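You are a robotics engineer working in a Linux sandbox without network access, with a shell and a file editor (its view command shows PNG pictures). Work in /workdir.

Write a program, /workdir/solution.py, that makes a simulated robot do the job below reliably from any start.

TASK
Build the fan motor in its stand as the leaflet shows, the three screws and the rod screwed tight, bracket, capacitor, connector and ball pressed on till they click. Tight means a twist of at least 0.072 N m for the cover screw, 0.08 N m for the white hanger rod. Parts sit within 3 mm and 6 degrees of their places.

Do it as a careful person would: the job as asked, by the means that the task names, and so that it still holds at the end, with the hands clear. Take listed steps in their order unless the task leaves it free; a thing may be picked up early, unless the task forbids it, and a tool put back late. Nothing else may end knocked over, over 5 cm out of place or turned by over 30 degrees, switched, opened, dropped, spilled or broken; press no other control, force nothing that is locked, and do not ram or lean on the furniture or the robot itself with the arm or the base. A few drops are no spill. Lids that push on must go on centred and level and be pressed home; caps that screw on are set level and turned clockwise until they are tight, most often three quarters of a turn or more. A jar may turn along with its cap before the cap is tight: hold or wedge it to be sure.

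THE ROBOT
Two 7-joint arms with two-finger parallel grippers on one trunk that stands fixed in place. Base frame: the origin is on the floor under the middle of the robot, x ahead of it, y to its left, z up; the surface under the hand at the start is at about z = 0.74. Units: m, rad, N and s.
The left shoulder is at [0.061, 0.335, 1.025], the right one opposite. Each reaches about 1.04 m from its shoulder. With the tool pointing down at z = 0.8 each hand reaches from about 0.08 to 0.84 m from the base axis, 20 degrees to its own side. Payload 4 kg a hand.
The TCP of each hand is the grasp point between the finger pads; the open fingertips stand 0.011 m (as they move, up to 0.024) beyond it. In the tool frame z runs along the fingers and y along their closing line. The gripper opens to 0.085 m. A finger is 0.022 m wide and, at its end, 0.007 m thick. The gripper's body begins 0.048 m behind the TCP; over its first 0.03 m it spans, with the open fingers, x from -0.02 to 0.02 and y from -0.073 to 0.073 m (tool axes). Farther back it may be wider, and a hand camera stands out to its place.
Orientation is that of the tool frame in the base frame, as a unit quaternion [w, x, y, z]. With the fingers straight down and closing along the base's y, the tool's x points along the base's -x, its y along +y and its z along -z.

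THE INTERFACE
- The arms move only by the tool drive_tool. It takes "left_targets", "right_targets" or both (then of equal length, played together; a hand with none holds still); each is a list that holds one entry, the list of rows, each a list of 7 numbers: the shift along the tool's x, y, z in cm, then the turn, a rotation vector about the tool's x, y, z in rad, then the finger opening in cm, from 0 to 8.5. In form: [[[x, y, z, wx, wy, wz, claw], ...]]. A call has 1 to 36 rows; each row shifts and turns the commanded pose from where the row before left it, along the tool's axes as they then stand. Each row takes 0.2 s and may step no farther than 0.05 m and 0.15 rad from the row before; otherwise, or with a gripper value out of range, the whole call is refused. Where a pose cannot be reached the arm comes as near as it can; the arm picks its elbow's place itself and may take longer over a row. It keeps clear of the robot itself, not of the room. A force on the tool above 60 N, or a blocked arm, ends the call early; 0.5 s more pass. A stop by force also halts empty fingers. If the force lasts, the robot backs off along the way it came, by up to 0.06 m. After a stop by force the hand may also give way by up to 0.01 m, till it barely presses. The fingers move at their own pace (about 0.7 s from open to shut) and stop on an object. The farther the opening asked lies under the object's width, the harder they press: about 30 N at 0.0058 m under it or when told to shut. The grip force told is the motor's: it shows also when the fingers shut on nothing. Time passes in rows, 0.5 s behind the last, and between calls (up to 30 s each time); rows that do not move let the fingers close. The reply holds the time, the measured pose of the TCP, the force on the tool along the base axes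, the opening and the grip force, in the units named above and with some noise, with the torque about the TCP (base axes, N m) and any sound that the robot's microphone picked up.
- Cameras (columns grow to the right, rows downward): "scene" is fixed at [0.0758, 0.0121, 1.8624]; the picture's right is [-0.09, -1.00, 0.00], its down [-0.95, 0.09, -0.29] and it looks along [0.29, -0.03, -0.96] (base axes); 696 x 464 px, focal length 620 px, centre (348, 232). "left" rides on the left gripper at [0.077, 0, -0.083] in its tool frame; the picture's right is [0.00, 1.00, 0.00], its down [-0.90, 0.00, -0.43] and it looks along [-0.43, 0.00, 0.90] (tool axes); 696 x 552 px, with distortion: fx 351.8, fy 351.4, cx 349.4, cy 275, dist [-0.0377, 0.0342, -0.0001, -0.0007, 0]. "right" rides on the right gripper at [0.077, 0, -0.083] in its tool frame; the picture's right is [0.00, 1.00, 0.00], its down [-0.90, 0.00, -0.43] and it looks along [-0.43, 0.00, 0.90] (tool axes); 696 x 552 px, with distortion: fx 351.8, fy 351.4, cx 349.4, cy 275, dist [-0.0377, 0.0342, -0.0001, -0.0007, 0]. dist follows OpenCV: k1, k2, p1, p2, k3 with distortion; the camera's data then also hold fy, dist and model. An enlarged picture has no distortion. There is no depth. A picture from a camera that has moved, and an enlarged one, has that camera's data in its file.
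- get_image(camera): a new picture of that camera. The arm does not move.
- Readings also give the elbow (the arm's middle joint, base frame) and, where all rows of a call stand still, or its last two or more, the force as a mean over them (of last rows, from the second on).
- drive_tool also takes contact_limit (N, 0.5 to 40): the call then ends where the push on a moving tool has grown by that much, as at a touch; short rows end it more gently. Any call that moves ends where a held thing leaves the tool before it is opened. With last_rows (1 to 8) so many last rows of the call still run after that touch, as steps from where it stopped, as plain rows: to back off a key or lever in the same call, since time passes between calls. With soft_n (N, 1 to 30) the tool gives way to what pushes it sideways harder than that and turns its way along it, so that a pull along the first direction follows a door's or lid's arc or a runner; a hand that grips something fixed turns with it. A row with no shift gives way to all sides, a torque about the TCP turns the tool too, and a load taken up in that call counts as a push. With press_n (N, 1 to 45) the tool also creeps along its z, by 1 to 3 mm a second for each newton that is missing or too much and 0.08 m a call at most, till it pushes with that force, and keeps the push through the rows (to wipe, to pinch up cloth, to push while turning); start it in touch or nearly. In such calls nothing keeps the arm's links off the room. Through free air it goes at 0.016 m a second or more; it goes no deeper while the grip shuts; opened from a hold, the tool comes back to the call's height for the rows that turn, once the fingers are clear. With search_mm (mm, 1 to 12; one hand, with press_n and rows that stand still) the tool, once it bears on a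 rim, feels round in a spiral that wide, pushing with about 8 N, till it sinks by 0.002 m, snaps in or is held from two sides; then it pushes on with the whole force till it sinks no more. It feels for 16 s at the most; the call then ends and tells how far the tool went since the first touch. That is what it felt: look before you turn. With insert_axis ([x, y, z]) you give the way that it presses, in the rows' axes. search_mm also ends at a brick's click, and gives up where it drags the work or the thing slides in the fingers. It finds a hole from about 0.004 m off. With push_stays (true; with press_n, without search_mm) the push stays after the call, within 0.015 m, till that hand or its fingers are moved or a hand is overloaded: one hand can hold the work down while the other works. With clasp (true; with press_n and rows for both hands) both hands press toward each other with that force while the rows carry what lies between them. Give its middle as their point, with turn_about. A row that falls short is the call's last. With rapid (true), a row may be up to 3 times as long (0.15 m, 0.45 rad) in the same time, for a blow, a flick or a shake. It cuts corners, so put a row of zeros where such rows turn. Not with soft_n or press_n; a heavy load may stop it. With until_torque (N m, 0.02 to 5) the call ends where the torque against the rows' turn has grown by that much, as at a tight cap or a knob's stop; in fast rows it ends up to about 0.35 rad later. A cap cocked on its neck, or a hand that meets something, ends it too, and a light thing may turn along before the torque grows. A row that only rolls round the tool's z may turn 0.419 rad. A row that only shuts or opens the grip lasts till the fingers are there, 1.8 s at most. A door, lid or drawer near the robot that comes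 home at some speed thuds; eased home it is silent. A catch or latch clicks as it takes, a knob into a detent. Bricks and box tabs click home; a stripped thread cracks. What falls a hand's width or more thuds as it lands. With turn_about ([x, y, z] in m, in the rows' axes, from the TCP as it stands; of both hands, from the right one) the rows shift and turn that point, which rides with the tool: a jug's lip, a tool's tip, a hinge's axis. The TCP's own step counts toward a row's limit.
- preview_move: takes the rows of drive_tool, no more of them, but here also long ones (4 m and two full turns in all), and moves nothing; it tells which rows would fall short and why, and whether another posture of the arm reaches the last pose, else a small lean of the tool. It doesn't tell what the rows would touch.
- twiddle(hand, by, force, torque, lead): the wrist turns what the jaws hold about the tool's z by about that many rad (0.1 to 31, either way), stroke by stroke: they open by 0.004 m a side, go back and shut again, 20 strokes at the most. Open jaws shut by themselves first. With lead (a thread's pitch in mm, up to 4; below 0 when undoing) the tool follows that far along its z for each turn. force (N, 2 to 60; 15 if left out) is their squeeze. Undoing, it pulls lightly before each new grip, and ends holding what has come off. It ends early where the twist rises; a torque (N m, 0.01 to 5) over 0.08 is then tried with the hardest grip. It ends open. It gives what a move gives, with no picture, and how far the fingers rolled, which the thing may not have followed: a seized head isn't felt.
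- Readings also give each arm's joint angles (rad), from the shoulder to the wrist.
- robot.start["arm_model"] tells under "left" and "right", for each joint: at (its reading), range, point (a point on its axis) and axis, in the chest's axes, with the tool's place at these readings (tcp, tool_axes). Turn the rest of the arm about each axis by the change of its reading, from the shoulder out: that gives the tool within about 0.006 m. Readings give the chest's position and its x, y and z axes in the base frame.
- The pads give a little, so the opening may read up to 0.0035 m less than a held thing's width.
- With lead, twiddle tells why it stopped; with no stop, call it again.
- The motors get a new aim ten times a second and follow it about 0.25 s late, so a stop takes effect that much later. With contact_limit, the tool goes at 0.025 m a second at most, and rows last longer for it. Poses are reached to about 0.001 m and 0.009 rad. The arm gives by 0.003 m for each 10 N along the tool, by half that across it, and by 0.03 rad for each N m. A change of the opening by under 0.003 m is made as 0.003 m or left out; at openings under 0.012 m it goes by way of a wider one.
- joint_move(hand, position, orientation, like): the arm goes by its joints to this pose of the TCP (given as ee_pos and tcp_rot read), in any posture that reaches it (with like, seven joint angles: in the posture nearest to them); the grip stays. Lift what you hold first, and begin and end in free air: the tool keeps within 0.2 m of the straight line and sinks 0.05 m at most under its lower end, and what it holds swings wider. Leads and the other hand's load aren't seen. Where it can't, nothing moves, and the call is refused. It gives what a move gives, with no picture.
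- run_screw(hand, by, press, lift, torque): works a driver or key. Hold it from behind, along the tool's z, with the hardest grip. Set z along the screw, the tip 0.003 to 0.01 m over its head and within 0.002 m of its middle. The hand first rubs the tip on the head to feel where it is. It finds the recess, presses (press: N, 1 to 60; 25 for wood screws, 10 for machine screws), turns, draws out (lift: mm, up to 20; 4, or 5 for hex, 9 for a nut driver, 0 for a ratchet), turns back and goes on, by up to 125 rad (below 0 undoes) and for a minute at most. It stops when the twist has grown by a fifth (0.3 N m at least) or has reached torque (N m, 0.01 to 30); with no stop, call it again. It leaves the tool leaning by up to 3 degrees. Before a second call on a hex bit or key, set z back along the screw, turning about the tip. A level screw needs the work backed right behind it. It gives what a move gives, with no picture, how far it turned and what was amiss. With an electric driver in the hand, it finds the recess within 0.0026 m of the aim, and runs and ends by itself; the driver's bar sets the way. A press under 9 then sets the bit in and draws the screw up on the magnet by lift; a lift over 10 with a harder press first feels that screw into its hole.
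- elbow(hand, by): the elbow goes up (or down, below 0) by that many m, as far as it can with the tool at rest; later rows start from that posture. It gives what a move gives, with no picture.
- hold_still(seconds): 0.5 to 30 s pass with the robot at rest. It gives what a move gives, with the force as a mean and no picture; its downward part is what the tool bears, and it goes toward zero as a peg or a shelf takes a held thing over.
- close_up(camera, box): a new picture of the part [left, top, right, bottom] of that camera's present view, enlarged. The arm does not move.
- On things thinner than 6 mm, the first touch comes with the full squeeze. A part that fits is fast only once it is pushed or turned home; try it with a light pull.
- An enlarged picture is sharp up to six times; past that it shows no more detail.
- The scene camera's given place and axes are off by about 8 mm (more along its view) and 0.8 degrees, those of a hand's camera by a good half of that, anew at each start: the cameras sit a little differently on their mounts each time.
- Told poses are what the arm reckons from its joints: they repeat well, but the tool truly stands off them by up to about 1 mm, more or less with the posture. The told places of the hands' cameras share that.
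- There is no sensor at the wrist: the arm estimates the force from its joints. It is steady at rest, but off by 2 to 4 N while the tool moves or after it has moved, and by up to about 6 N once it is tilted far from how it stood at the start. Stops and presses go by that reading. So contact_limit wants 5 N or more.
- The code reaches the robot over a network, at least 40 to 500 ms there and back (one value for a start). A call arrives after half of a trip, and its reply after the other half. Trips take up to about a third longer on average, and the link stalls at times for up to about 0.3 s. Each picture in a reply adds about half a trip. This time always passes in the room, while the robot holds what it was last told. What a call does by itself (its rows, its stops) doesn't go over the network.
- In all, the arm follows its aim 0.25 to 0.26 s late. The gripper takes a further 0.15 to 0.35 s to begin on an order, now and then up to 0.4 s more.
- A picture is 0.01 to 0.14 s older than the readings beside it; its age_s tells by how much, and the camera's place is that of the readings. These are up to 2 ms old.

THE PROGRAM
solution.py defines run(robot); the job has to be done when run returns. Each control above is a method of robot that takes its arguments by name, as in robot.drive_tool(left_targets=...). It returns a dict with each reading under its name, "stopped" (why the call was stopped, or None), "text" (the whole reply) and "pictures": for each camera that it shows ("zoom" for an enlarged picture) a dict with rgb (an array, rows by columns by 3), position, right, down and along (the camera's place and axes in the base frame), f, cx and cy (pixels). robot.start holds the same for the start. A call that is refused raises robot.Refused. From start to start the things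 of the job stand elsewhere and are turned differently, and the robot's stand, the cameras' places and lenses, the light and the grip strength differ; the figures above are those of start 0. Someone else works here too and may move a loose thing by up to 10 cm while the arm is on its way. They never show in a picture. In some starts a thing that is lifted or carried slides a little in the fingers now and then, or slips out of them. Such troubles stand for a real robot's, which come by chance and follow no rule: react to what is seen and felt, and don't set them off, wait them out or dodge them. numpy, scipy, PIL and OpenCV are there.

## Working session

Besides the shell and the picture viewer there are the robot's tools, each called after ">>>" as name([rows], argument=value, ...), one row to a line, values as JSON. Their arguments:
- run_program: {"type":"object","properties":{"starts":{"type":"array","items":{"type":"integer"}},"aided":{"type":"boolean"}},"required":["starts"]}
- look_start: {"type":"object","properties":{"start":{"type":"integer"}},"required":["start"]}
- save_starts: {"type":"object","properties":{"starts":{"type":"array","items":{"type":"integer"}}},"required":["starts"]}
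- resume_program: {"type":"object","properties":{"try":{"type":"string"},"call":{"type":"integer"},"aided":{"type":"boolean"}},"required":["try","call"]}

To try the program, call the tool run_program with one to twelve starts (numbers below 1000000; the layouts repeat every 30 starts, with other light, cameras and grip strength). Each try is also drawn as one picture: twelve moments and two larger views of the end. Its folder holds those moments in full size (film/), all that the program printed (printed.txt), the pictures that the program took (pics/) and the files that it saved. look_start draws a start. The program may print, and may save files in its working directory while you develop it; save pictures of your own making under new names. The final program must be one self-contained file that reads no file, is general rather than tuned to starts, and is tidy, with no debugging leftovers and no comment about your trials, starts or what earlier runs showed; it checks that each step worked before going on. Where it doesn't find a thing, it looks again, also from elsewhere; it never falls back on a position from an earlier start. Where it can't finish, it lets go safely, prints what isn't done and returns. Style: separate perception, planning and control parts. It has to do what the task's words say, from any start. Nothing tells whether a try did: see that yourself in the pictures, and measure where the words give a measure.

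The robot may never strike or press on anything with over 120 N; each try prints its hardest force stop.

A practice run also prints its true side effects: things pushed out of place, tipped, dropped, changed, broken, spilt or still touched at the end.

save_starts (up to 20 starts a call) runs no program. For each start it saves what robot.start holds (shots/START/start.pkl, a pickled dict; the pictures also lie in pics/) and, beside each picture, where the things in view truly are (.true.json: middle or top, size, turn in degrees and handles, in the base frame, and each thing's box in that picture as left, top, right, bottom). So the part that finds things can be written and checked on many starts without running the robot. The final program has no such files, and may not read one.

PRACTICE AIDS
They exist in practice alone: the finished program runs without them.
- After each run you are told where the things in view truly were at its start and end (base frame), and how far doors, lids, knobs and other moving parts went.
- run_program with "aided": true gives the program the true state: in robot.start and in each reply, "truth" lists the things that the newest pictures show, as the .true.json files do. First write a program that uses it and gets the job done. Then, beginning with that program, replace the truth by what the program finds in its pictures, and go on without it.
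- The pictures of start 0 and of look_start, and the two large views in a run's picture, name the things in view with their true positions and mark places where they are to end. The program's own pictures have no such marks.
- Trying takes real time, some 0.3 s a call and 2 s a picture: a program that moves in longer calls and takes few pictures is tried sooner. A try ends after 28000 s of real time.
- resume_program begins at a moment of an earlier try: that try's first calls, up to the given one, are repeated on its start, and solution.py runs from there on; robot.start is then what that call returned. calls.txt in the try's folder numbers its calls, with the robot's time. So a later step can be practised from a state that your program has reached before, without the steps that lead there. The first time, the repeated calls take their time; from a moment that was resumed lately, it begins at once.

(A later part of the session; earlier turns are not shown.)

View /workdir/pics/a.png

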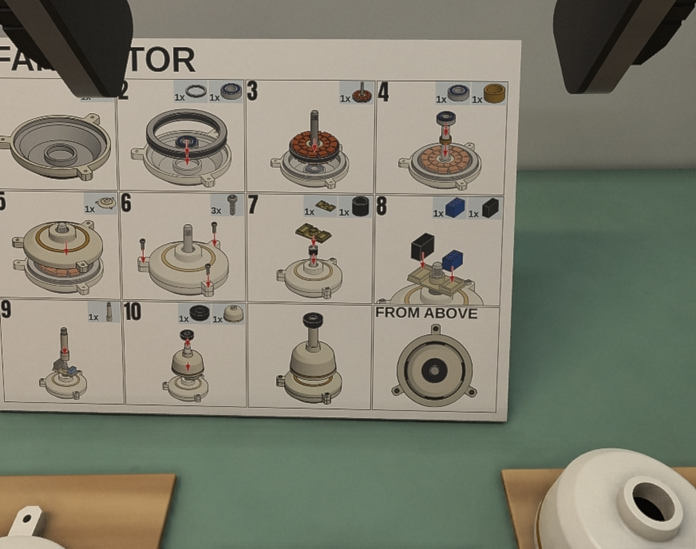

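View /workdir/pics/b.png

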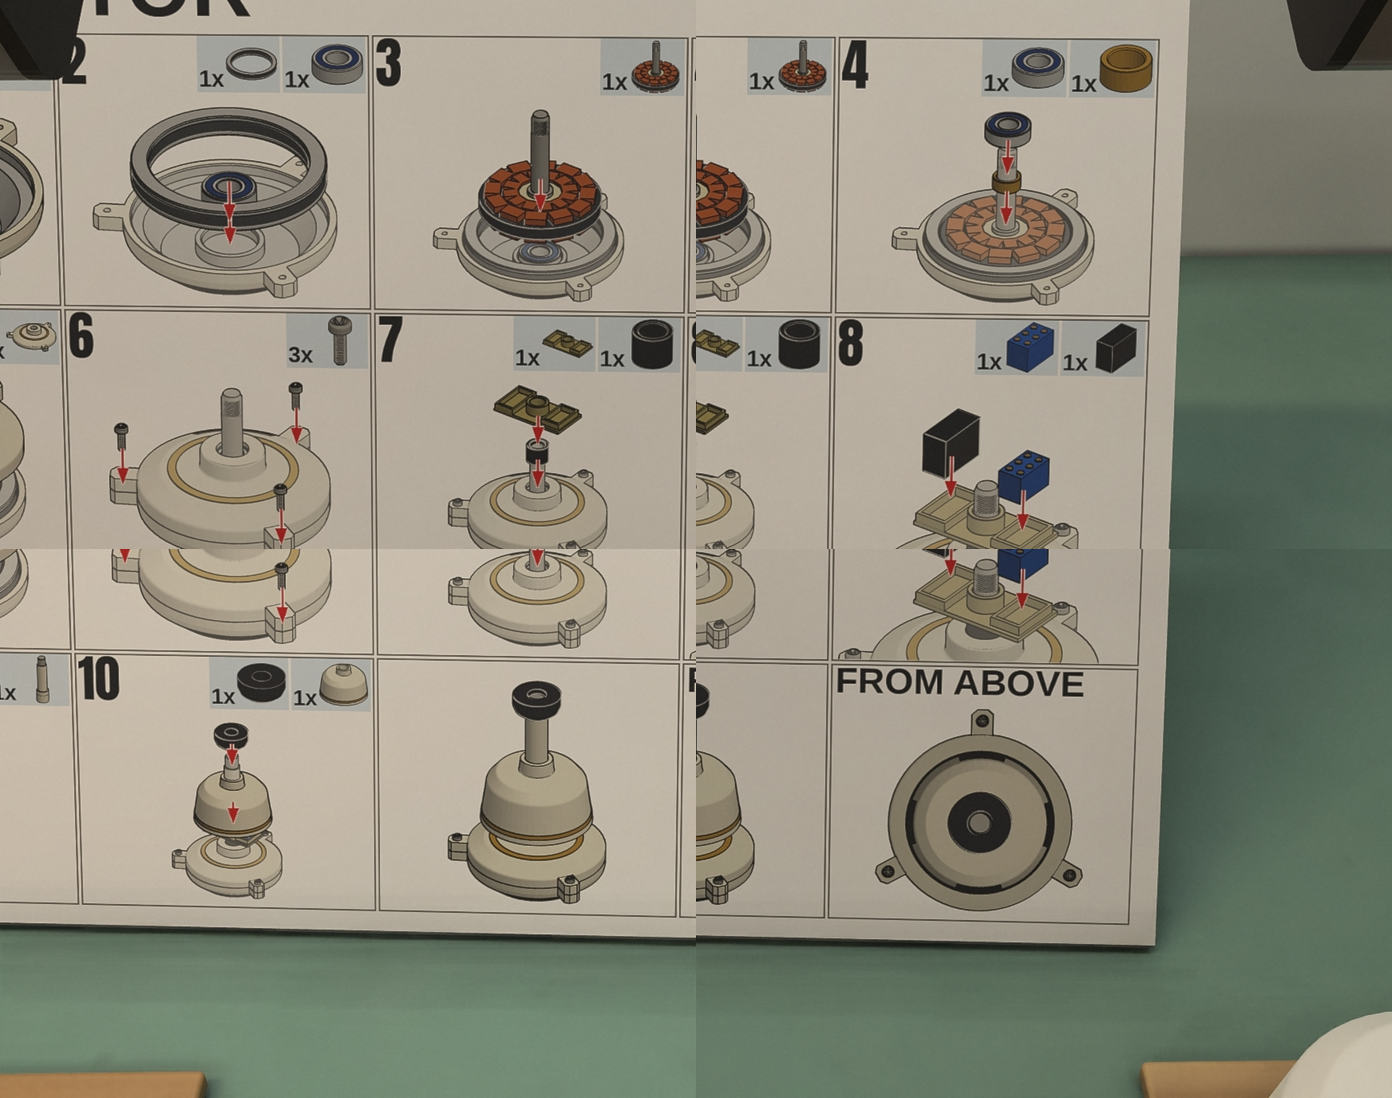

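View /workdir/runs/004_start0/film.png

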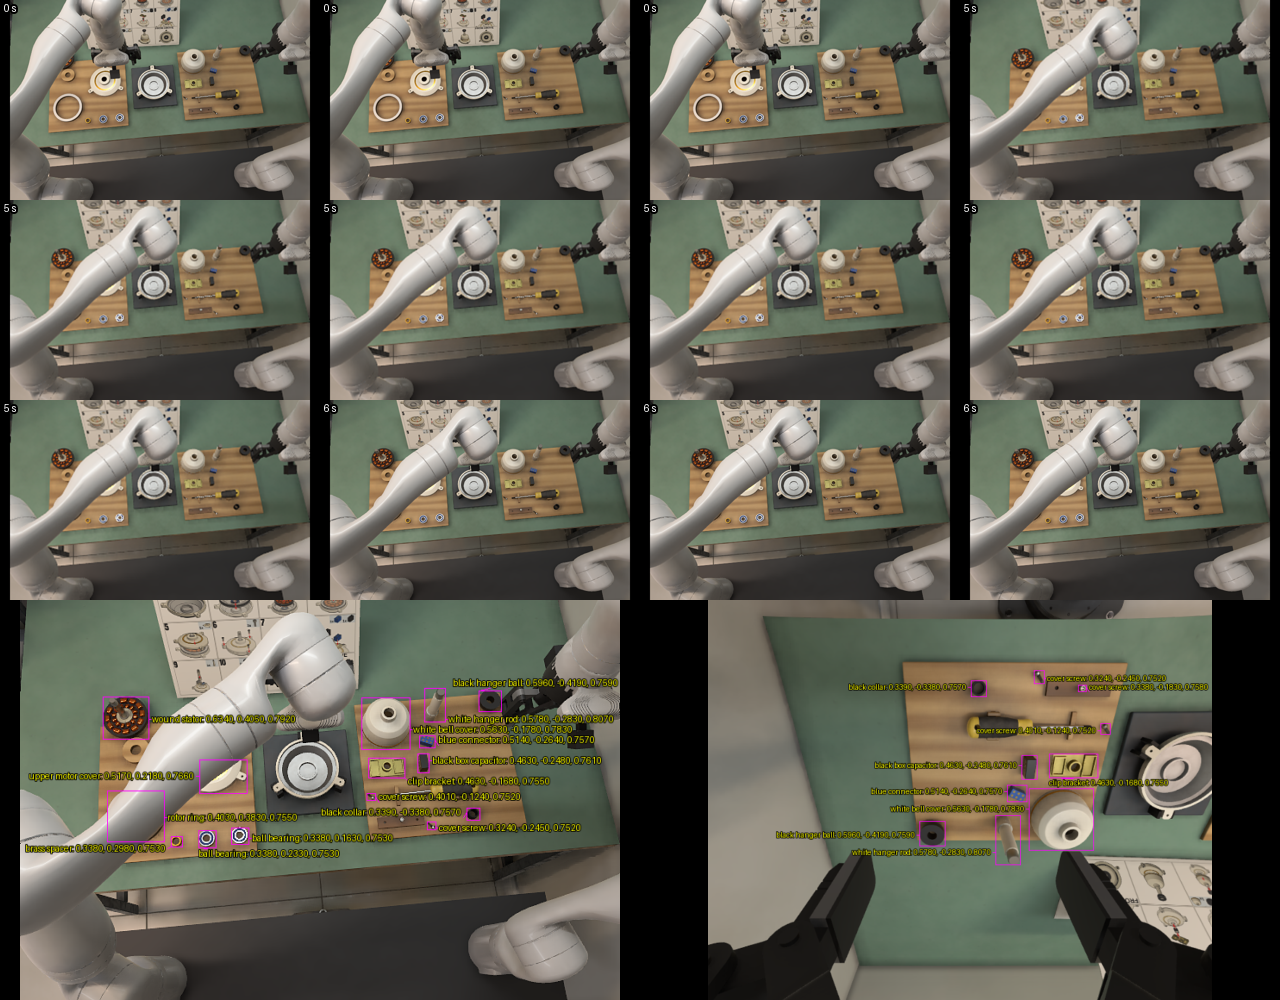

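```bash
cd /workdir; python3 - <<'E'
import json,glob
seen=set()
for f in sorted(glob.glob('shots/*/pics/*scene.true.json')):
    for o in json.load(open(f))['things']:
        if o['name'] not in seen:
            seen.add(o['name']); print(f,o)
E
python3 - <<'E'
import pickle,numpy as np
from scipy.spatial.transform import Rotation as Rot
for s in range(8):
    d=pickle.load(open(f'/workdir/shots/{s}/start.pkl','rb'))
    for h in ('left','right'):
        q=d[h+'_tcp_rot'];R=Rot.from_quat([*q[1:],q[0]]).as_matrix();p=d['pictures'][h]
        print(s,h,np.round(R.T@(p['position']-d[h+'_ee_pos']),4),np.round(R.T@p['right'],4),np.round(R.T@p['along'],4),p['f'],p['fy'],p['cx'],p['cy'],p['dist'])
E
```

```text
shots/0/pics/000_scene.true.json {'name': 'ball bearing', 'centre': [0.338, 0.163, 0.753], 'size': [0.035, 0.035, 0.011], 'yaw': -90.0, 'tilt': 0, 'foot_top_z': [0.748, 0.759], 'box': [245, 264, 265, 283]}
shots/0/pics/000_scene.true.json {'name': 'rotor ring', 'centre': [0.403, 0.383, 0.755], 'size': [0.124, 0.124, 0.014], 'yaw': -90.0, 'tilt': 0, 'foot_top_z': [0.748, 0.762], 'box': [100, 217, 169, 283]}
shots/0/pics/000_scene.true.json {'name': 'wound stator', 'centre': [0.634, 0.405, 0.792], 'size': [0.1, 0.1, 0.104], 'yaw': 64.0, 'tilt': 0, 'foot_top_z': [0.74, 0.844], 'box': [122, 128, 149, 161]}
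shots/0/pics/000_scene.true.json {'name': 'brass spacer', 'centre': [0.338, 0.298, 0.753], 'size': [0.022, 0.021, 0.01], 'yaw': -90.0, 'tilt': 0, 'foot_top_z': [0.748, 0.758], 'box': [175, 274, 188, 286]}
shots/0/pics/000_scene.true.json {'name': 'upper motor cover', 'centre': [0.517, 0.218, 0.766], 'size': [0.154, 0.154, 0.037], 'yaw': -90.0, 'tilt': 0, 'foot_top_z': [0.748, 0.785], 'box': [181, 154, 263, 224]}
shots/0/pics/000_scene.true.json {'name': 'black collar', 'centre': [0.339, -0.338, 0.757], 'size': [0.022, 0.021, 0.018], 'yaw': 119.0, 'tilt': 0, 'foot_top_z': [0.748, 0.766], 'box': [518, 241, 533, 255]}
shots/0/pics/000_scene.true.json {'name': 'white bell cover', 'centre': [0.563, -0.178, 0.783], 'size': [0.11, 0.11, 0.07], 'yaw': -90.0, 'tilt': 0, 'foot_top_z': [0.748, 0.818], 'box': [396, 113, 452, 173]}
shots/0/pics/000_scene.true.json {'name': 'cover screw', 'centre': [0.401, -0.124, 0.752], 'size': [0.009, 0.009, 0.02], 'yaw': 44.0, 'tilt': 81, 'foot_top_z': [0.745, 0.758], 'box': [402, 224, 412, 232]}
shots/0/pics/000_scene.true.json {'name': 'clip bracket', 'centre': [0.463, -0.168, 0.755], 'size': [0.076, 0.04, 0.014], 'yaw': -90.0, 'tilt': 0, 'foot_top_z': [0.748, 0.762], 'box': [404, 183, 446, 206]}
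shots/0/pics/000_scene.true.json {'name': 'black box capacitor', 'centre': [0.463, -0.248, 0.761], 'size': [0.016, 0.034, 0.026], 'yaw': -90.0, 'tilt': 0, 'foot_top_z': [0.748, 0.774], 'box': [461, 178, 474, 200]}
shots/0/pics/000_scene.true.json {'name': 'blue connector', 'centre': [0.514, -0.264, 0.757], 'size': [0.016, 0.028, 0.018], 'yaw': -25.0, 'tilt': 0, 'foot_top_z': [0.748, 0.766], 'box': [463, 157, 481, 171]}
shots/0/pics/000_scene.true.json {'name': 'white hanger rod', 'centre': [0.578, -0.283, 0.807], 'size': [0.028, 0.028, 0.118], 'yaw': -90.0, 'tilt': 0, 'foot_top_z': [0.748, 0.866], 'box': [469, 102, 493, 141]}
shots/0/pics/000_scene.true.json {'name': 'black hanger ball', 'centre': [0.596, -0.419, 0.759], 'size': [0.047, 0.047, 0.022], 'yaw': -119.0, 'tilt': 0, 'foot_top_z': [0.748, 0.77], 'box': [532, 105, 558, 129]}
shots/16/pics/000_scene.true.json {'name': 'motor parts board', 'centre': [0.463, 0.398, 0.75], 'size': [0.34, 0.32, 0.02], 'yaw': -90.0, 'tilt': 0, 'foot_top_z': [0.74, 0.76], 'box': [100, 240, 393, 459]}
shots/16/pics/000_scene.true.json {'name': 'yellow screwdriver', 'centre': [0.396, -0.152, 0.768], 'size': [0.204, 0.034, 0.031], 'yaw': 90.0, 'tilt': 2, 'foot_top_z': [0.75, 0.787], 'handles': [[0.396, -0.209, 0.77]], 'box': [427, 157, 479, 210]}
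shots/23/pics/000_scene.true.json {'name': 'lower motor cover', 'centre': [0.477, -0.043, 0.766], 'size': [0.154, 0.154, 0.029], 'yaw': -90.0, 'tilt': 0, 'foot_top_z': [0.752, 0.781], 'box': [320, 170, 400, 248]}
0 left [ 0.0772 -0.0006 -0.0822] [-1.3e-03  1.0e+00  1.0e-04] [-4.303e-01 -6.000e-04  9.027e-01] 351.8 351.4 349.4 275.0 [-0.0377  0.0342 -0.0001 -0.0007  0.    ]
0 right [ 0.0768 -0.0004 -0.0836] [-7.e-04  1.e+00 -9.e-04] [-4.306e-01  5.000e-04  9.026e-01] 351.8 351.4 349.4 275.0 [-0.0377  0.0342 -0.0001 -0.0007  0.    ]
1 left [ 0.0774 -0.0004 -0.0825] [-0.001   1.     -0.0012] [-4.307e-01  7.000e-04  9.025e-01] 351.8 351.4 349.4 275.0 [-0.0377  0.0342 -0.0001 -0.0007  0.    ]
1 right [ 0.0769 -0.     -0.0834] [-1.3e-03  1.0e+00 -5.0e-04] [-4.302e-01 -1.000e-04  9.027e-01] 351.8 351.4 349.4 275.0 [-0.0377  0.0342 -0.0001 -0.0007  0.    ]
2 left [ 0.0779 -0.0005 -0.0822] [8.e-04 1.e+00 1.e-03] [-4.311e-01 -6.000e-04  9.023e-01] 351.8 351.4 349.4 275.0 [-0.0377  0.0342 -0.0001 -0.0007  0.    ]
2 right [ 0.0772 -0.0004 -0.0834] [8.e-04 1.e+00 2.e-03] [-0.4322 -0.0013  0.9018] 351.8 351.4 349.4 275.0 [-0.0377  0.0342 -0.0001 -0.0007  0.    ]
3 left [ 0.0762 -0.0005 -0.0824] [-4.0e-04  1.0e+00  2.3e-03] [-0.4308 -0.0022  0.9024] 351.8 351.4 349.4 275.0 [-0.0377  0.0342 -0.0001 -0.0007  0.    ]
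3 right [ 0.0767  0.     -0.0836] [7.0e-04 1.0e+00 1.5e-03] [-0.4303 -0.001   0.9028] 351.8 351.4 349.4 275.0 [-0.0377  0.0342 -0.0001 -0.0007  0.    ]
4 left [ 0.0763  0.0008 -0.0821] [-0.0015  1.      0.    ] [-4.294e-01 -6.000e-04  9.031e-01] 351.8 351.4 349.4 275.0 [-0.0377  0.0342 -0.0001 -0.0007  0.    ]
4 right [ 0.0769  0.0006 -0.0838] [-2.e-04  1.e+00  6.e-04] [-4.299e-01 -7.000e-04  9.029e-01] 351.8 351.4 349.4 275.0 [-0.0377  0.0342 -0.0001 -0.0007  0.    ]
5 left [ 0.0757 -0.0004 -0.0808] [0.0014 1.     0.0013] [-4.321e-01 -5.000e-04  9.019e-01] 351.8 351.4 349.4 275.0 [-0.0377  0.0342 -0.0001 -0.0007  0.    ]
5 right [ 0.0766  0.0001 -0.0837] [1.e-03 1.e+00 1.e-04] [-4.304e-01  3.000e-04  9.027e-01] 351.8 351.4 349.4 275.0 [-0.0377  0.0342 -0.0001 -0.0007  0.    ]
6 left [ 0.0762  0.     -0.0826] [ 3.e-04  1.e+00 -6.e-04] [-4.301e-01  7.000e-04  9.028e-01] 351.8 351.4 349.4 275.0 [-0.0377  0.0342 -0.0001 -0.0007  0.    ]
6 right [ 0.0765  0.0002 -0.0835] [ 5.e-04  1.e+00 -2.e-04] [-4.297e-01  4.000e-04  9.030e-01] 351.8 351.4 349.4 275.0 [-0.0377  0.0342 -0.0001 -0.0007  0.    ]
7 left [ 0.0764 -0.0005 -0.0824] [-1.0e-04  1.0e+00  1.1e-03] [-0.4294 -0.001   0.9031] 351.8 351.4 349.4 275.0 [-0.0377  0.0342 -0.0001 -0.0007  0.    ]
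7 right [ 0.0766  0.0002 -0.0833] [-5.e-04  1.e+00 -1.e-04] [-4.286e-01 -1.000e-04  9.035e-01] 351.8 351.4 349.4 275.0 [-0.0377  0.0342 -0.0001 -0.0007  0.    ]
```

```bash
cd /workdir; mkdir -p dev; cat > dev/base0.py <<'E'
import numpy as np, cv2, os, pickle
from scipy.spatial.transform import Rotation as Rot

def quat_R(q): return Rot.from_quat([q[1],q[2],q[3],q[0]]).as_matrix()
DOWN=np.diag([-1.,1.,-1.])
def Rz(a): return Rot.from_rotvec([0,0,a]).as_matrix()
def Ry(a): return Rot.from_rotvec([0,a,0]).as_matrix()
def Rx(a): return Rot.from_rotvec([a,0,0]).as_matrix()
CAMP=np.array([0.077,0,-0.083]); CAMA=np.array([-0.4305,0,0.9026])

class Arm:
    def __init__(s,robot,hand):
        s.r=robot; s.h=hand; s.last=robot.start
        s.p=np.array(robot.start[hand+'_ee_pos']); s.R=quat_R(robot.start[hand+'_tcp_rot']); s.g=8.5
    def move(s,p,R=None,g=None,step=0.04,verbose=False,hold=0,**kw):
        R=s.R if R is None else R; g=s.g if g is None else g
        p=np.array(p,float)
        rv=Rot.from_matrix(s.R.T@R).as_rotvec()
        n=int(max(1,np.ceil(np.linalg.norm(p-s.p)/step),np.ceil(np.linalg.norm(rv)/0.14)))
        rows=[];Rc=s.R
        for i in range(n):
            rows.append([*(Rc.T@(p-s.p)/n*100),*(rv/n),g]); Rc=Rc@Rot.from_rotvec(rv/n).as_matrix()
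        rows+= [[0]*6+[g]]*hold
        rows=[[float(v) for v in r] for r in rows]
        r=s.r.drive_tool(**{s.h+'_targets':[rows]},**kw)
        s.p=p;s.R=R;s.g=g;s.last=r
        e=np.array(r[s.h+'_ee_pos'])-p
        if r['stopped'] or np.linalg.norm(e)>0.002: print('MOVE',s.h,p,'err',e,r['stopped'])
        if verbose: print(r['text'])
        return r
    def look(s,pt,dist,tilt,az,half,name):
        R=Rz(az)@Ry(-tilt)@DOWN
        c=np.array(pt)-R@CAMA*dist
        s.move(c-R@CAMP,R)
        w=max(58,half/dist*352); 
        r=s.r.close_up(camera=s.h,box=[349-w,275-w*.79,349+w,275+w*.79])
        z=r['pictures']['zoom']
        cv2.imwrite(name+'.png',z['rgb'][::-1,::-1,::-1]); pickle.dump(z,open(name+'.pkl','wb'))
E
cat dev/base0.py > solution.py; cat >> solution.py <<'E'
def run(robot):
    L=Arm(robot,'left'); R=Arm(robot,'right')
    L.look([0.477,0.007,0.77],0.25,-0.445,0,0.11,'stand_top')
    L.look([0.477,0.007,0.77],0.25,0.5,0,0.11,'stand_side')
    L.look([0.517,0.218,0.766],0.25,-0.445,0,0.11,'upper_top')
    L.look([0.517,0.218,0.766],0.25,0.6,0,0.11,'upper_side')
    L.look([0.403,0.383,0.755],0.25,0.3,0,0.09,'ring')
    L.look([0.338,0.265,0.753],0.2,0.0,0,0.06,'bearing')
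    L.move([0.45,0.4,1.0],DOWN)
    L.look([0.634,0.405,0.79],0.27,0.7,0,0.08,'stator_side')
    L.move([0.5,0.4,1.0],DOWN)
    L.look([0.634,0.405,0.77],0.27,-0.3,0,0.08,'stator_top')
    L.move([0.45,0.4,1.05],DOWN)
    R.look([0.463,-0.19,0.755],0.22,-0.445,0,0.075,'bracket_top')
    R.look([0.463,-0.19,0.755],0.22,0.4,0,0.075,'bracket_side')
    R.look([0.49,-0.256,0.757],0.2,0.0,0.0,0.045,'conn')
    R.look([0.338,-0.21,0.757],0.2,0.0,0.0,0.06,'screws')
    R.look([0.339,-0.338,0.757],0.2,0.2,0.0,0.03,'collar')
    R.look([0.396,-0.25,0.757],0.25,0.0,0.0,0.125,'driver')
    R.look([0.596,-0.419,0.759],0.2,0.5,0.0,0.04,'ball')
    R.move([0.4,-0.3,1.0],DOWN)
    R.look([0.57,-0.22,0.805],0.28,0.8,0.0,0.11,'bell_rod')
    R.move([0.4,-0.3,1.0],DOWN)
    R.look([0.57,-0.22,0.805],0.28,-0.3,0.0,0.11,'bell_rod_top')
E
```

```text
(no output)
```

>>> run_program(starts=[0])

```text
start 0: the program ran to its end; ended at 73 s after 39 calls; force stops 0; side effects: none; picture: runs/005_start0/film.png
truly, at the start (base frame, m): ball bearing middle [0.338, 0.163, 0.753], turned -90.0 degrees; rotor ring middle [0.403, 0.383, 0.755], turned -90.0 degrees; wound stator middle [0.634, 0.405, 0.792], turned 64.0 degrees; brass spacer middle [0.338, 0.298, 0.753], turned -90.0 degrees; ball bearing middle [0.338, 0.233, 0.753], turned -90.0 degrees; upper motor cover middle [0.517, 0.218, 0.766], turned -90.0 degrees; black collar middle [0.339, -0.338, 0.757], turned 119.0 degrees; white bell cover middle [0.563, -0.178, 0.783], turned -90.0 degrees; cover screw middle [0.401, -0.124, 0.752], turned 44.0 degrees; cover screw middle [0.338, -0.183, 0.758], turned -90.0 degrees; cover screw middle [0.324, -0.245, 0.752], turned 39.0 degrees; clip bracket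 middle [0.463, -0.168, 0.755], turned -90.0 degrees; black box capacitor middle [0.463, -0.248, 0.761], turned -90.0 degrees; blue connector middle [0.514, -0.264, 0.757], turned -25.0 degrees; white hanger rod middle [0.578, -0.283, 0.807], turned -90.0 degrees; black hanger ball middle [0.596, -0.419, 0.759], turned -119.0 degrees
truly, at the end (base frame, m): ball bearing middle [0.338, 0.163, 0.753], turned -90.0 degrees; rotor ring middle [0.403, 0.383, 0.755], turned -90.0 degrees; wound stator middle [0.634, 0.405, 0.792], turned 64.0 degrees; brass spacer middle [0.338, 0.298, 0.753], turned -90.0 degrees; ball bearing middle [0.338, 0.233, 0.753], turned -90.0 degrees; upper motor cover middle [0.517, 0.218, 0.766], turned -90.0 degrees; black collar middle [0.339, -0.338, 0.757], turned 119.0 degrees; white bell cover middle [0.563, -0.178, 0.783], turned -90.0 degrees; cover screw middle [0.401, -0.124, 0.752], turned 44.0 degrees; cover screw middle [0.338, -0.183, 0.758], turned -90.0 degrees; cover screw middle [0.324, -0.245, 0.752], turned 39.0 degrees; clip bracket middle [0.463, -0.168, 0.755], turned -90.0 degrees; black box capacitor middle [0.463, -0.248, 0.761], turned -90.0 degrees; blue connector middle [0.514, -0.264, 0.757], turned -25.0 degrees; white hanger rod middle [0.578, -0.283, 0.807], turned -90.0 degrees; black hanger ball middle [0.596, -0.419, 0.759], turned -119.0 degrees
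MOVE left [0.41117785 0.218      0.86644195] err [ 0.00132215 -0.0018      0.00105805] None
MOVE left [0.33158686 0.383      0.88222844] err [ 0.08111314 -0.1668     -0.01462844] None
MOVE left [0.3289  0.265   0.85052] err [ 0.0912  -0.1659  -0.01402] None
MOVE left [0.45 0.4  1.  ] err [ 0.0426 -0.166   0.0144] None
MOVE left [0.50046435 0.405      0.88763579] err [ 0.07303565 -0.1666      0.03326421] None
MOVE left [0.5 0.4 1. ] err [ 0.0399 -0.167   0.0283] None
MOVE left [0.64400806 0.405      0.93511922] err [ 0.05269194 -0.1661      0.07368078] None
MOVE left [0.45 0.4  1.05] err [ 0.027  -0.1653  0.0121] None
MOVE right [ 0.31070716 -0.338       0.8507682 ] err [0.00539284 0.0221     0.0017318 ] None
MOVE right [ 0.365375 -0.25      0.89965 ] err [ 0.007725  0.0213   -0.00105 ] None
MOVE right [ 0.54126042 -0.419       0.84021908] err [ 0.00493958  0.0215     -0.00901908] None
MOVE right [ 0.4 -0.3  1. ] err [ 0.012   0.021  -0.0019] None
MOVE right [ 0.41790998 -0.22        0.89201695] err [0.00479002 0.0105     0.01268305] None
MOVE right [ 0.4 -0.3  1. ] err [0.0219 0.0103 0.0145] None
MOVE right [ 0.5785627 -0.22       0.9800143] err [ 0.0077373  0.0055    -0.0112143] None
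```

```bash
cd /workdir; cat > dev/m.py <<'E'
import sys,cv2,numpy as np
out=sys.argv[1]; ncol=int(sys.argv[2]); fs=sys.argv[3:]
ims=[]
for f in fs:
    im=cv2.imread(f); 
    if im is None: print('missing',f); continue
    cv2.putText(im,f.split('/')[-1],(5,20),0,0.6,(0,0,255),2); ims.append(im)
h=max(i.shape[0] for i in ims); w=max(i.shape[1] for i in ims)
ims=[cv2.copyMakeBorder(i,0,h-i.shape[0],0,w-i.shape[1],0) for i in ims]
while len(ims)%ncol: ims.append(np.zeros_like(ims[0]))
M=np.vstack([np.hstack(ims[i:i+ncol]) for i in range(0,len(ims),ncol)])
if M.shape[1]>1500: s=1500/M.shape[1]; M=cv2.resize(M,None,fx=s,fy=s,interpolation=cv2.INTER_AREA)
cv2.imwrite(out,M)
E
cd runs/005_start0; python3 ../../dev/m.py ../../pics/a.png 2 stand_top.png stand_side.png upper_top.png upper_side.png;  python3 ../../dev/m.py ../../pics/b.png 2 bracket_top.png bracket_side.png conn.png screws.png; python3 ../../dev/m.py ../../pics/c.png 2 driver.png ball.png bell_rod.png bell_rod_top.png
```

```text
(no output)
```

View /workdir/pics/a.png

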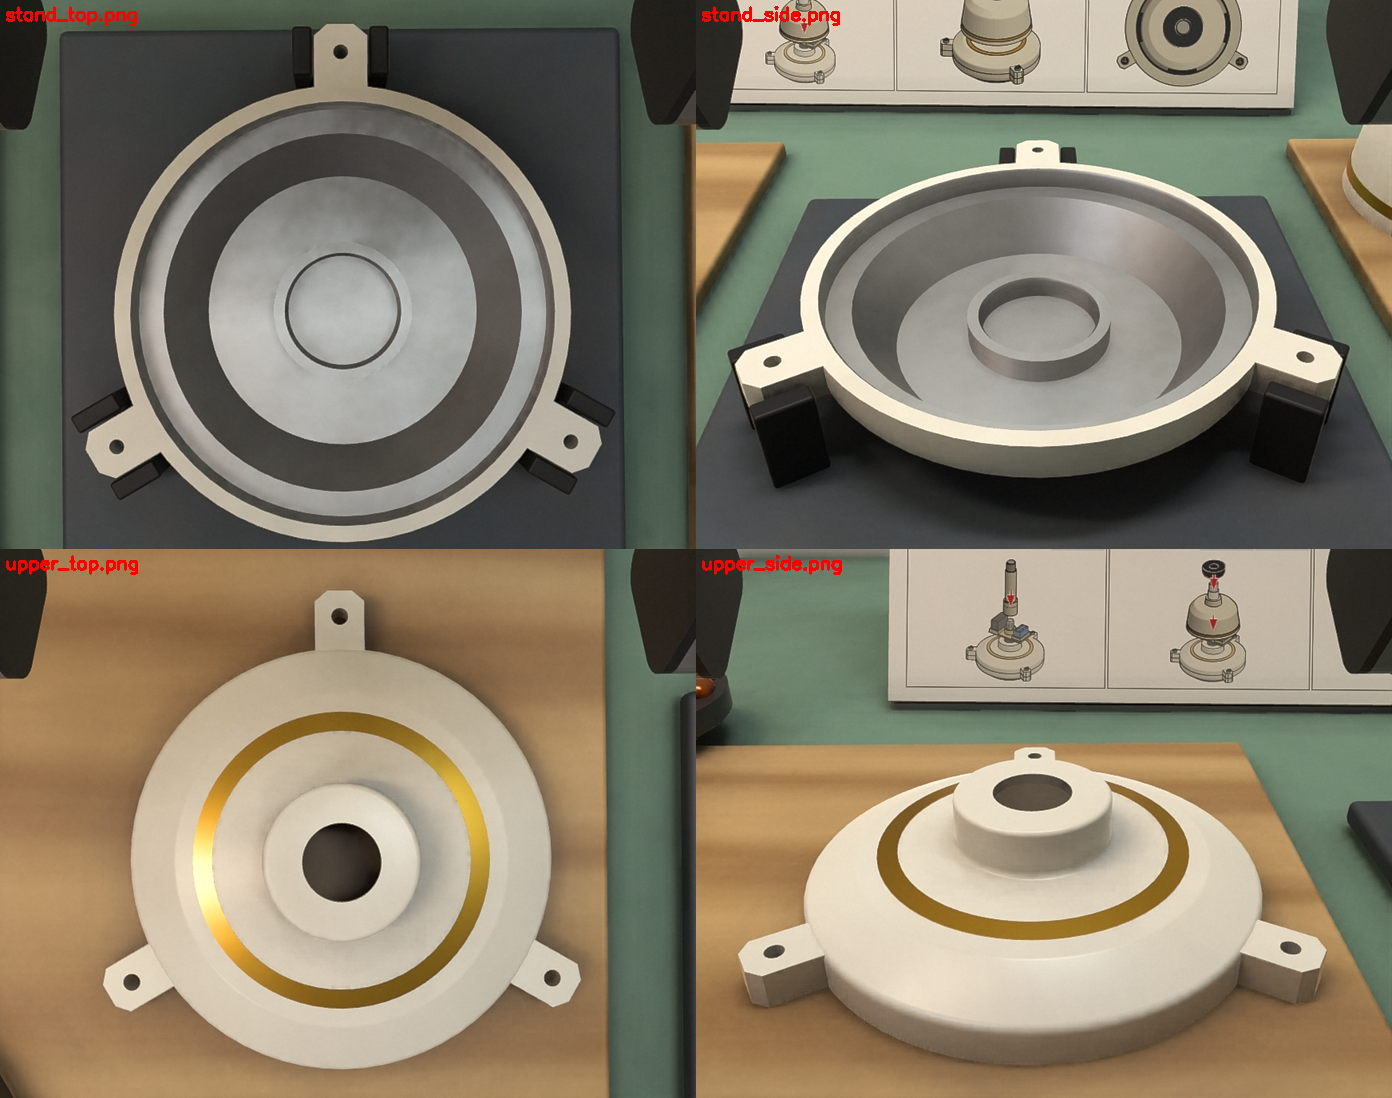

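View /workdir/pics/b.png

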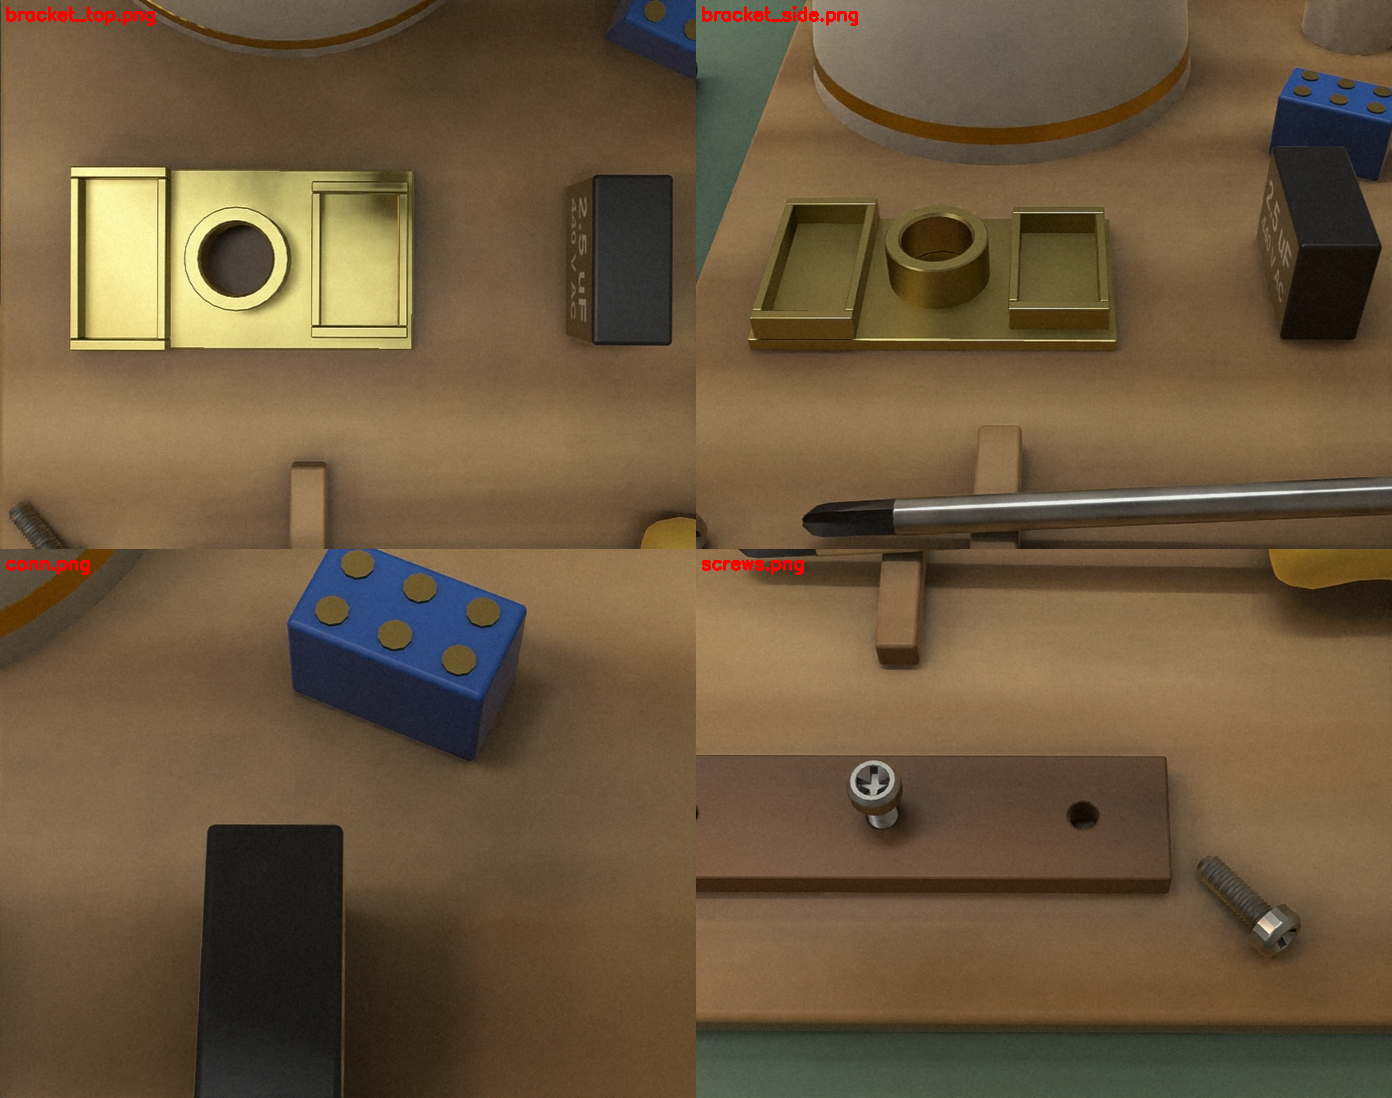

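View /workdir/pics/c.png

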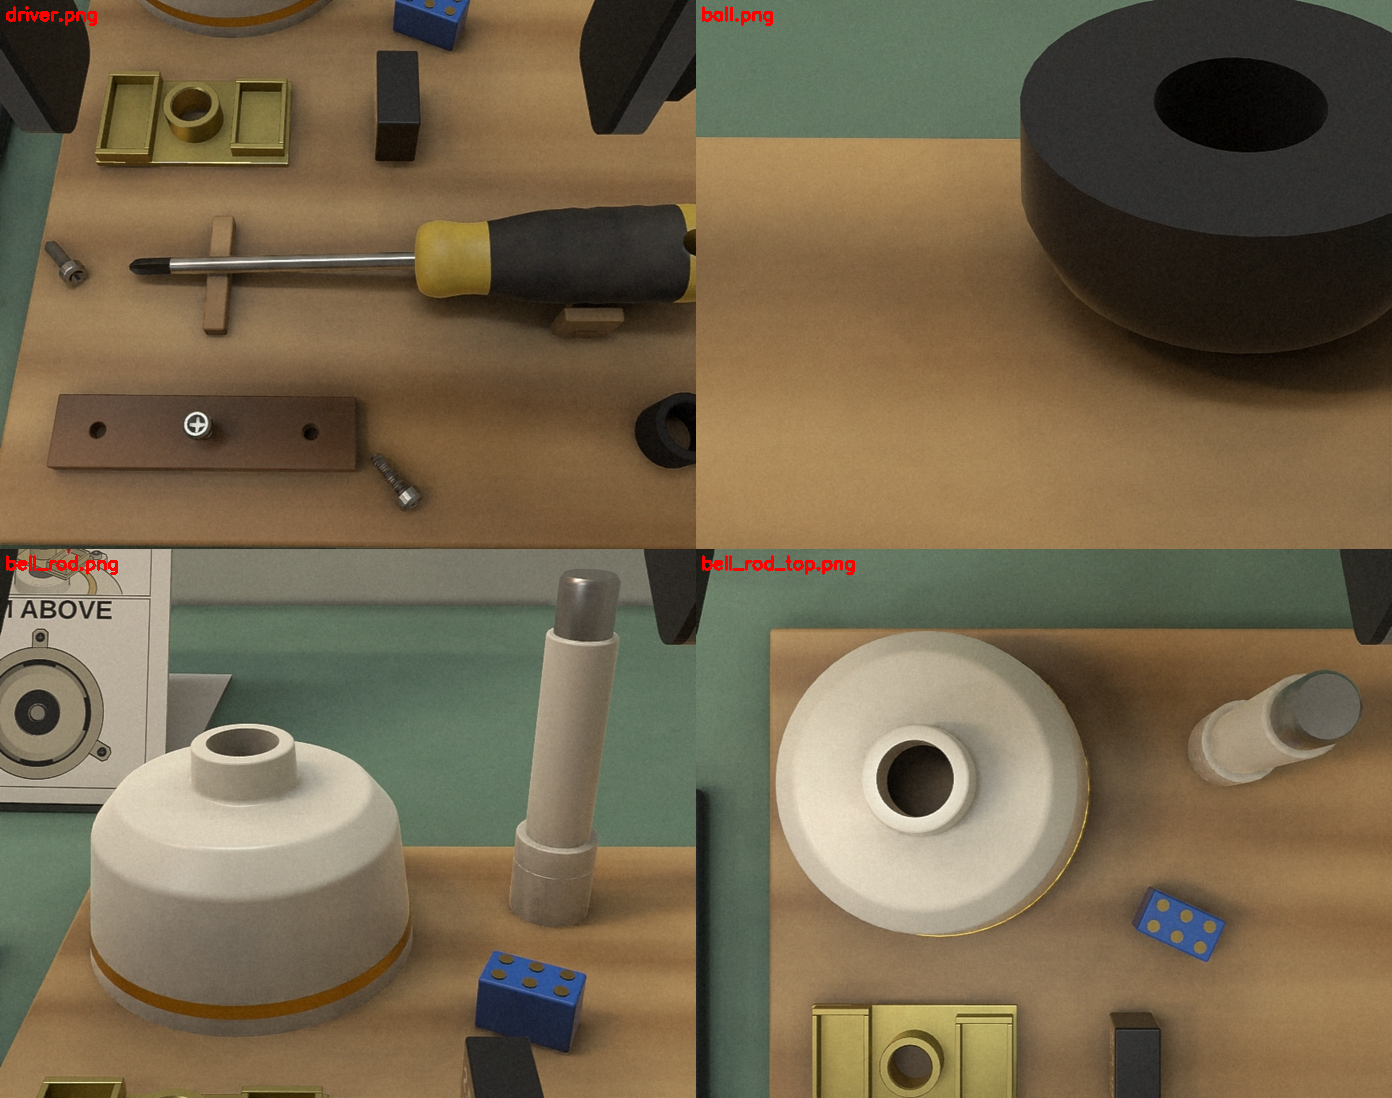

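```bash
cd /workdir; cat dev/base0.py > solution.py; cat >> solution.py <<'E'
import time
def run(robot):
    L=Arm(robot,'left'); R=Arm(robot,'right')
    t=time.time()
    r=robot.preview_move(left_targets=[[[0,30,15,0,0,0,8.5]]]); print(r)
    r=robot.preview_move(left_targets=[[[0,0,0,0,0,-3,8.5]]]); print(r)
    L.move([0.45,0.2,1.0],Rz(1.5)@DOWN,verbose=True)
    L.move([0.45,0.3,1.0],Rz(3.0)@DOWN,verbose=True)
    print('t',time.time()-t)
    def pj(): print(L.p,L.last['left_joint angles'],L.last['left_elbow'],time.time()-t)
    L.look([0.403,0.383,0.755],0.25,0.3,3.0,0.09,'ring');pj()
    L.look([0.403,0.383,0.755],0.25,-0.445,3.0,0.09,'ring_top');pj()
    L.look([0.338,0.233,0.753],0.2,0.0,3.0,0.03,'bearing');pj()
    L.look([0.338,0.298,0.753],0.2,0.0,3.0,0.03,'spacer');pj()
    L.move([0.45,0.4,1.0],Rz(1.57)@DOWN);pj()
    L.look([0.634,0.405,0.79],0.27,0.75,1.57,0.08,'stator_side');pj()
    L.move([0.6,0.4,1.0],Rz(1.57)@DOWN);pj()
    L.look([0.634,0.405,0.77],0.27,-0.3,1.57,0.08,'stator_top');pj()
    L.move([0.45,0.4,1.05],Rz(1.57)@DOWN);pj()
    r=robot.get_image(camera='left')
    for g in (6,4,2,1,0):
        r=L.move(L.p,g=g,hold=5); print(g,r['left_opening'],r['left_gripper_force'],r['clock'])
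        r=robot.get_image(camera='left')
    print('t',time.time()-t)
    r=robot.close_up(camera='scene',box=[50,50,250,200])
E
```

```text
(no output)
```

>>> run_program(starts=[0])

```text
start 0: the program ran to its end; ended at 51 s after 31 calls; force stops 0; side effects: none; picture: runs/006_start0/film.png
truly, at the start (base frame, m): ball bearing middle [0.338, 0.163, 0.753], turned -90.0 degrees; rotor ring middle [0.403, 0.383, 0.755], turned -90.0 degrees; wound stator middle [0.634, 0.405, 0.792], turned 64.0 degrees; brass spacer middle [0.338, 0.298, 0.753], turned -90.0 degrees; ball bearing middle [0.338, 0.233, 0.753], turned -90.0 degrees; upper motor cover middle [0.517, 0.218, 0.766], turned -90.0 degrees; black collar middle [0.339, -0.338, 0.757], turned 119.0 degrees; white bell cover middle [0.563, -0.178, 0.783], turned -90.0 degrees; cover screw middle [0.401, -0.124, 0.752], turned 44.0 degrees; cover screw middle [0.338, -0.183, 0.758], turned -90.0 degrees; cover screw middle [0.324, -0.245, 0.752], turned 39.0 degrees; clip bracket middle [0.463, -0.168, 0.755], turned -90.0 degrees; black box capacitor middle [0.463, -0.248, 0.761], turned -90.0 degrees; blue connector middle [0.514, -0.264, 0.757], turned -25.0 degrees; white hanger rod middle [0.578, -0.283, 0.807], turned -90.0 degrees; black hanger ball middle [0.596, -0.419, 0.759], turned -119.0 degrees
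truly, at the end (base frame, m): ball bearing middle [0.338, 0.163, 0.753], turned -90.0 degrees; rotor ring middle [0.403, 0.383, 0.755], turned -90.0 degrees; wound stator middle [0.634, 0.405, 0.792], turned 64.0 degrees; brass spacer middle [0.338, 0.298, 0.753], turned -90.0 degrees; ball bearing middle [0.338, 0.233, 0.753], turned -90.0 degrees; upper motor cover middle [0.517, 0.218, 0.766], turned -90.0 degrees; black collar middle [0.339, -0.338, 0.757], turned 119.0 degrees; white bell cover middle [0.563, -0.178, 0.783], turned -90.0 degrees; cover screw middle [0.401, -0.124, 0.752], turned 44.0 degrees; cover screw middle [0.338, -0.183, 0.758], turned -90.0 degrees; cover screw middle [0.324, -0.245, 0.752], turned 39.0 degrees; clip bracket middle [0.463, -0.168, 0.755], turned -90.0 degrees; black box capacitor middle [0.463, -0.248, 0.761], turned -90.0 degrees; blue connector middle [0.514, -0.264, 0.757], turned -25.0 degrees; white hanger rod middle [0.578, -0.283, 0.807], turned -90.0 degrees; black hanger ball middle [0.596, -0.419, 0.759], turned -119.0 degrees
0.305, 1.4279]
right_ee_pos: [0.4051, -0.3633, 1.0959]
right_tcp_rot: [0.0, 0.002, 1.0, 0.0]
right_force: [-0.1, -0.5, -0.2]
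right_moment: [0.19, -0.07, -0.09]
right_opening: 0.0851
right_gripper_force: 0.0
right_joint angles: [1.932, -0.616, 1.304, 1.639, 0.595, 1.667, 2.519]
right_elbow: [0.1541, -0.5491, 1.3719]
left joints allow a turn about the tool's z of: [1.92, -5.411]
chest position: [0.0001, -0.0001, 1.0248]
chest axes: [[1.0, 0.0, 0.0], [0.0, 1.0, 0.0], [0.0, 0.0, 1.0]]
clock: 7.0
left_ee_pos: [0.4505, 0.2997, 1.0001]
left_tcp_rot: [0.003, 0.997, -0.073, -0.001]
left_force: [0.8, -0.1, 0.9]
left_moment: [-0.13, 0.11, 0.03]
left_opening: 0.0851
left_gripper_force: 0.0
left_joint angles: [0.232, 0.246, 0.204, 1.731, -0.058, 1.173, 0.134]
left_elbow: [0.1621, 0.311, 1.433]
right_ee_pos: [0.4051, -0.3633, 1.0959]
right_tcp_rot: [0.0, 0.002, 1.0, -0.001]
right_force: [-0.1, -0.5, -0.1]
right_moment: [0.2, -0.07, -0.09]
right_opening: 0.0851
right_gripper_force: 0.1
right_joint angles: [1.932, -0.616, 1.304, 1.639, 0.595, 1.667, 2.519]
right_elbow: [0.1541, -0.5491, 1.3719]
left joints allow a turn about the tool's z of: [3.142, -4.363]
chest position: [0.0001, -0.0001, 1.0248]
chest axes: [[1.0, 0.0, 0.0], [0.0, 1.0, 0.0], [0.0, 0.0, 1.0]]
t 1.9596712589263916
[0.47369847 0.37292218 0.88222844] [0.098, 0.644, 0.26, 1.569, -0.08, 1.237, 0.312] [0.3129, 0.3109, 1.3599] 3.1040291786193848
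[0.36957551 0.38776455 0.89694018] [-0.555, 0.077, -0.145, 2.517, -0.949, 0.274, 1.443] [0.084, 0.3511, 1.4441] 4.578031539916992
[0.34700893 0.23171581 0.85052   ] [0.534, 0.323, 0.257, 2.253, -0.143, 0.581, -0.023] [0.1789, 0.2661, 1.4231] 6.001738548278809
[0.34700893 0.29671581 0.85052   ] [0.321, 0.297, 0.265, 2.297, -0.152, 0.562, 0.208] [0.1801, 0.2959, 1.4271] 7.0422258377075195
[0.45 0.4  1.  ] [-0.122, 0.253, 0.075, 1.717, -0.019, 1.168, 1.777] [0.1639, 0.3479, 1.4321] 8.028395175933838
[0.63388991 0.26675152 0.88083977] [0.546, 1.018, 0.243, 1.025, 0.483, 1.45, 1.044] [0.3688, 0.1489, 1.2451] 9.373509407043457
[0.6 0.4 1. ] [-0.148, 0.597, -0.035, 1.182, 0.023, 1.358, 1.691] [0.2931, 0.37, 1.3732] 10.095050573348999
[0.63400797 0.41500806 0.93511922] [-0.353, 0.799, -0.11, 1.065, -0.216, 1.367, 1.897] [0.341, 0.439, 1.319] 11.135393857955933
[0.45 0.4  1.05] [-0.239, 0.223, -0.077, 1.593, 0.019, 1.326, 1.735] [0.149, 0.357, 1.4351] 11.867210626602173
6 0.0605 0.0 36.3
4 0.0403 0.0 39.8
2 0.0203 0.1 42.9
1 0.0104 0.0 46.1
0 0.0 21.7 49.2
t 18.899739503860474
```

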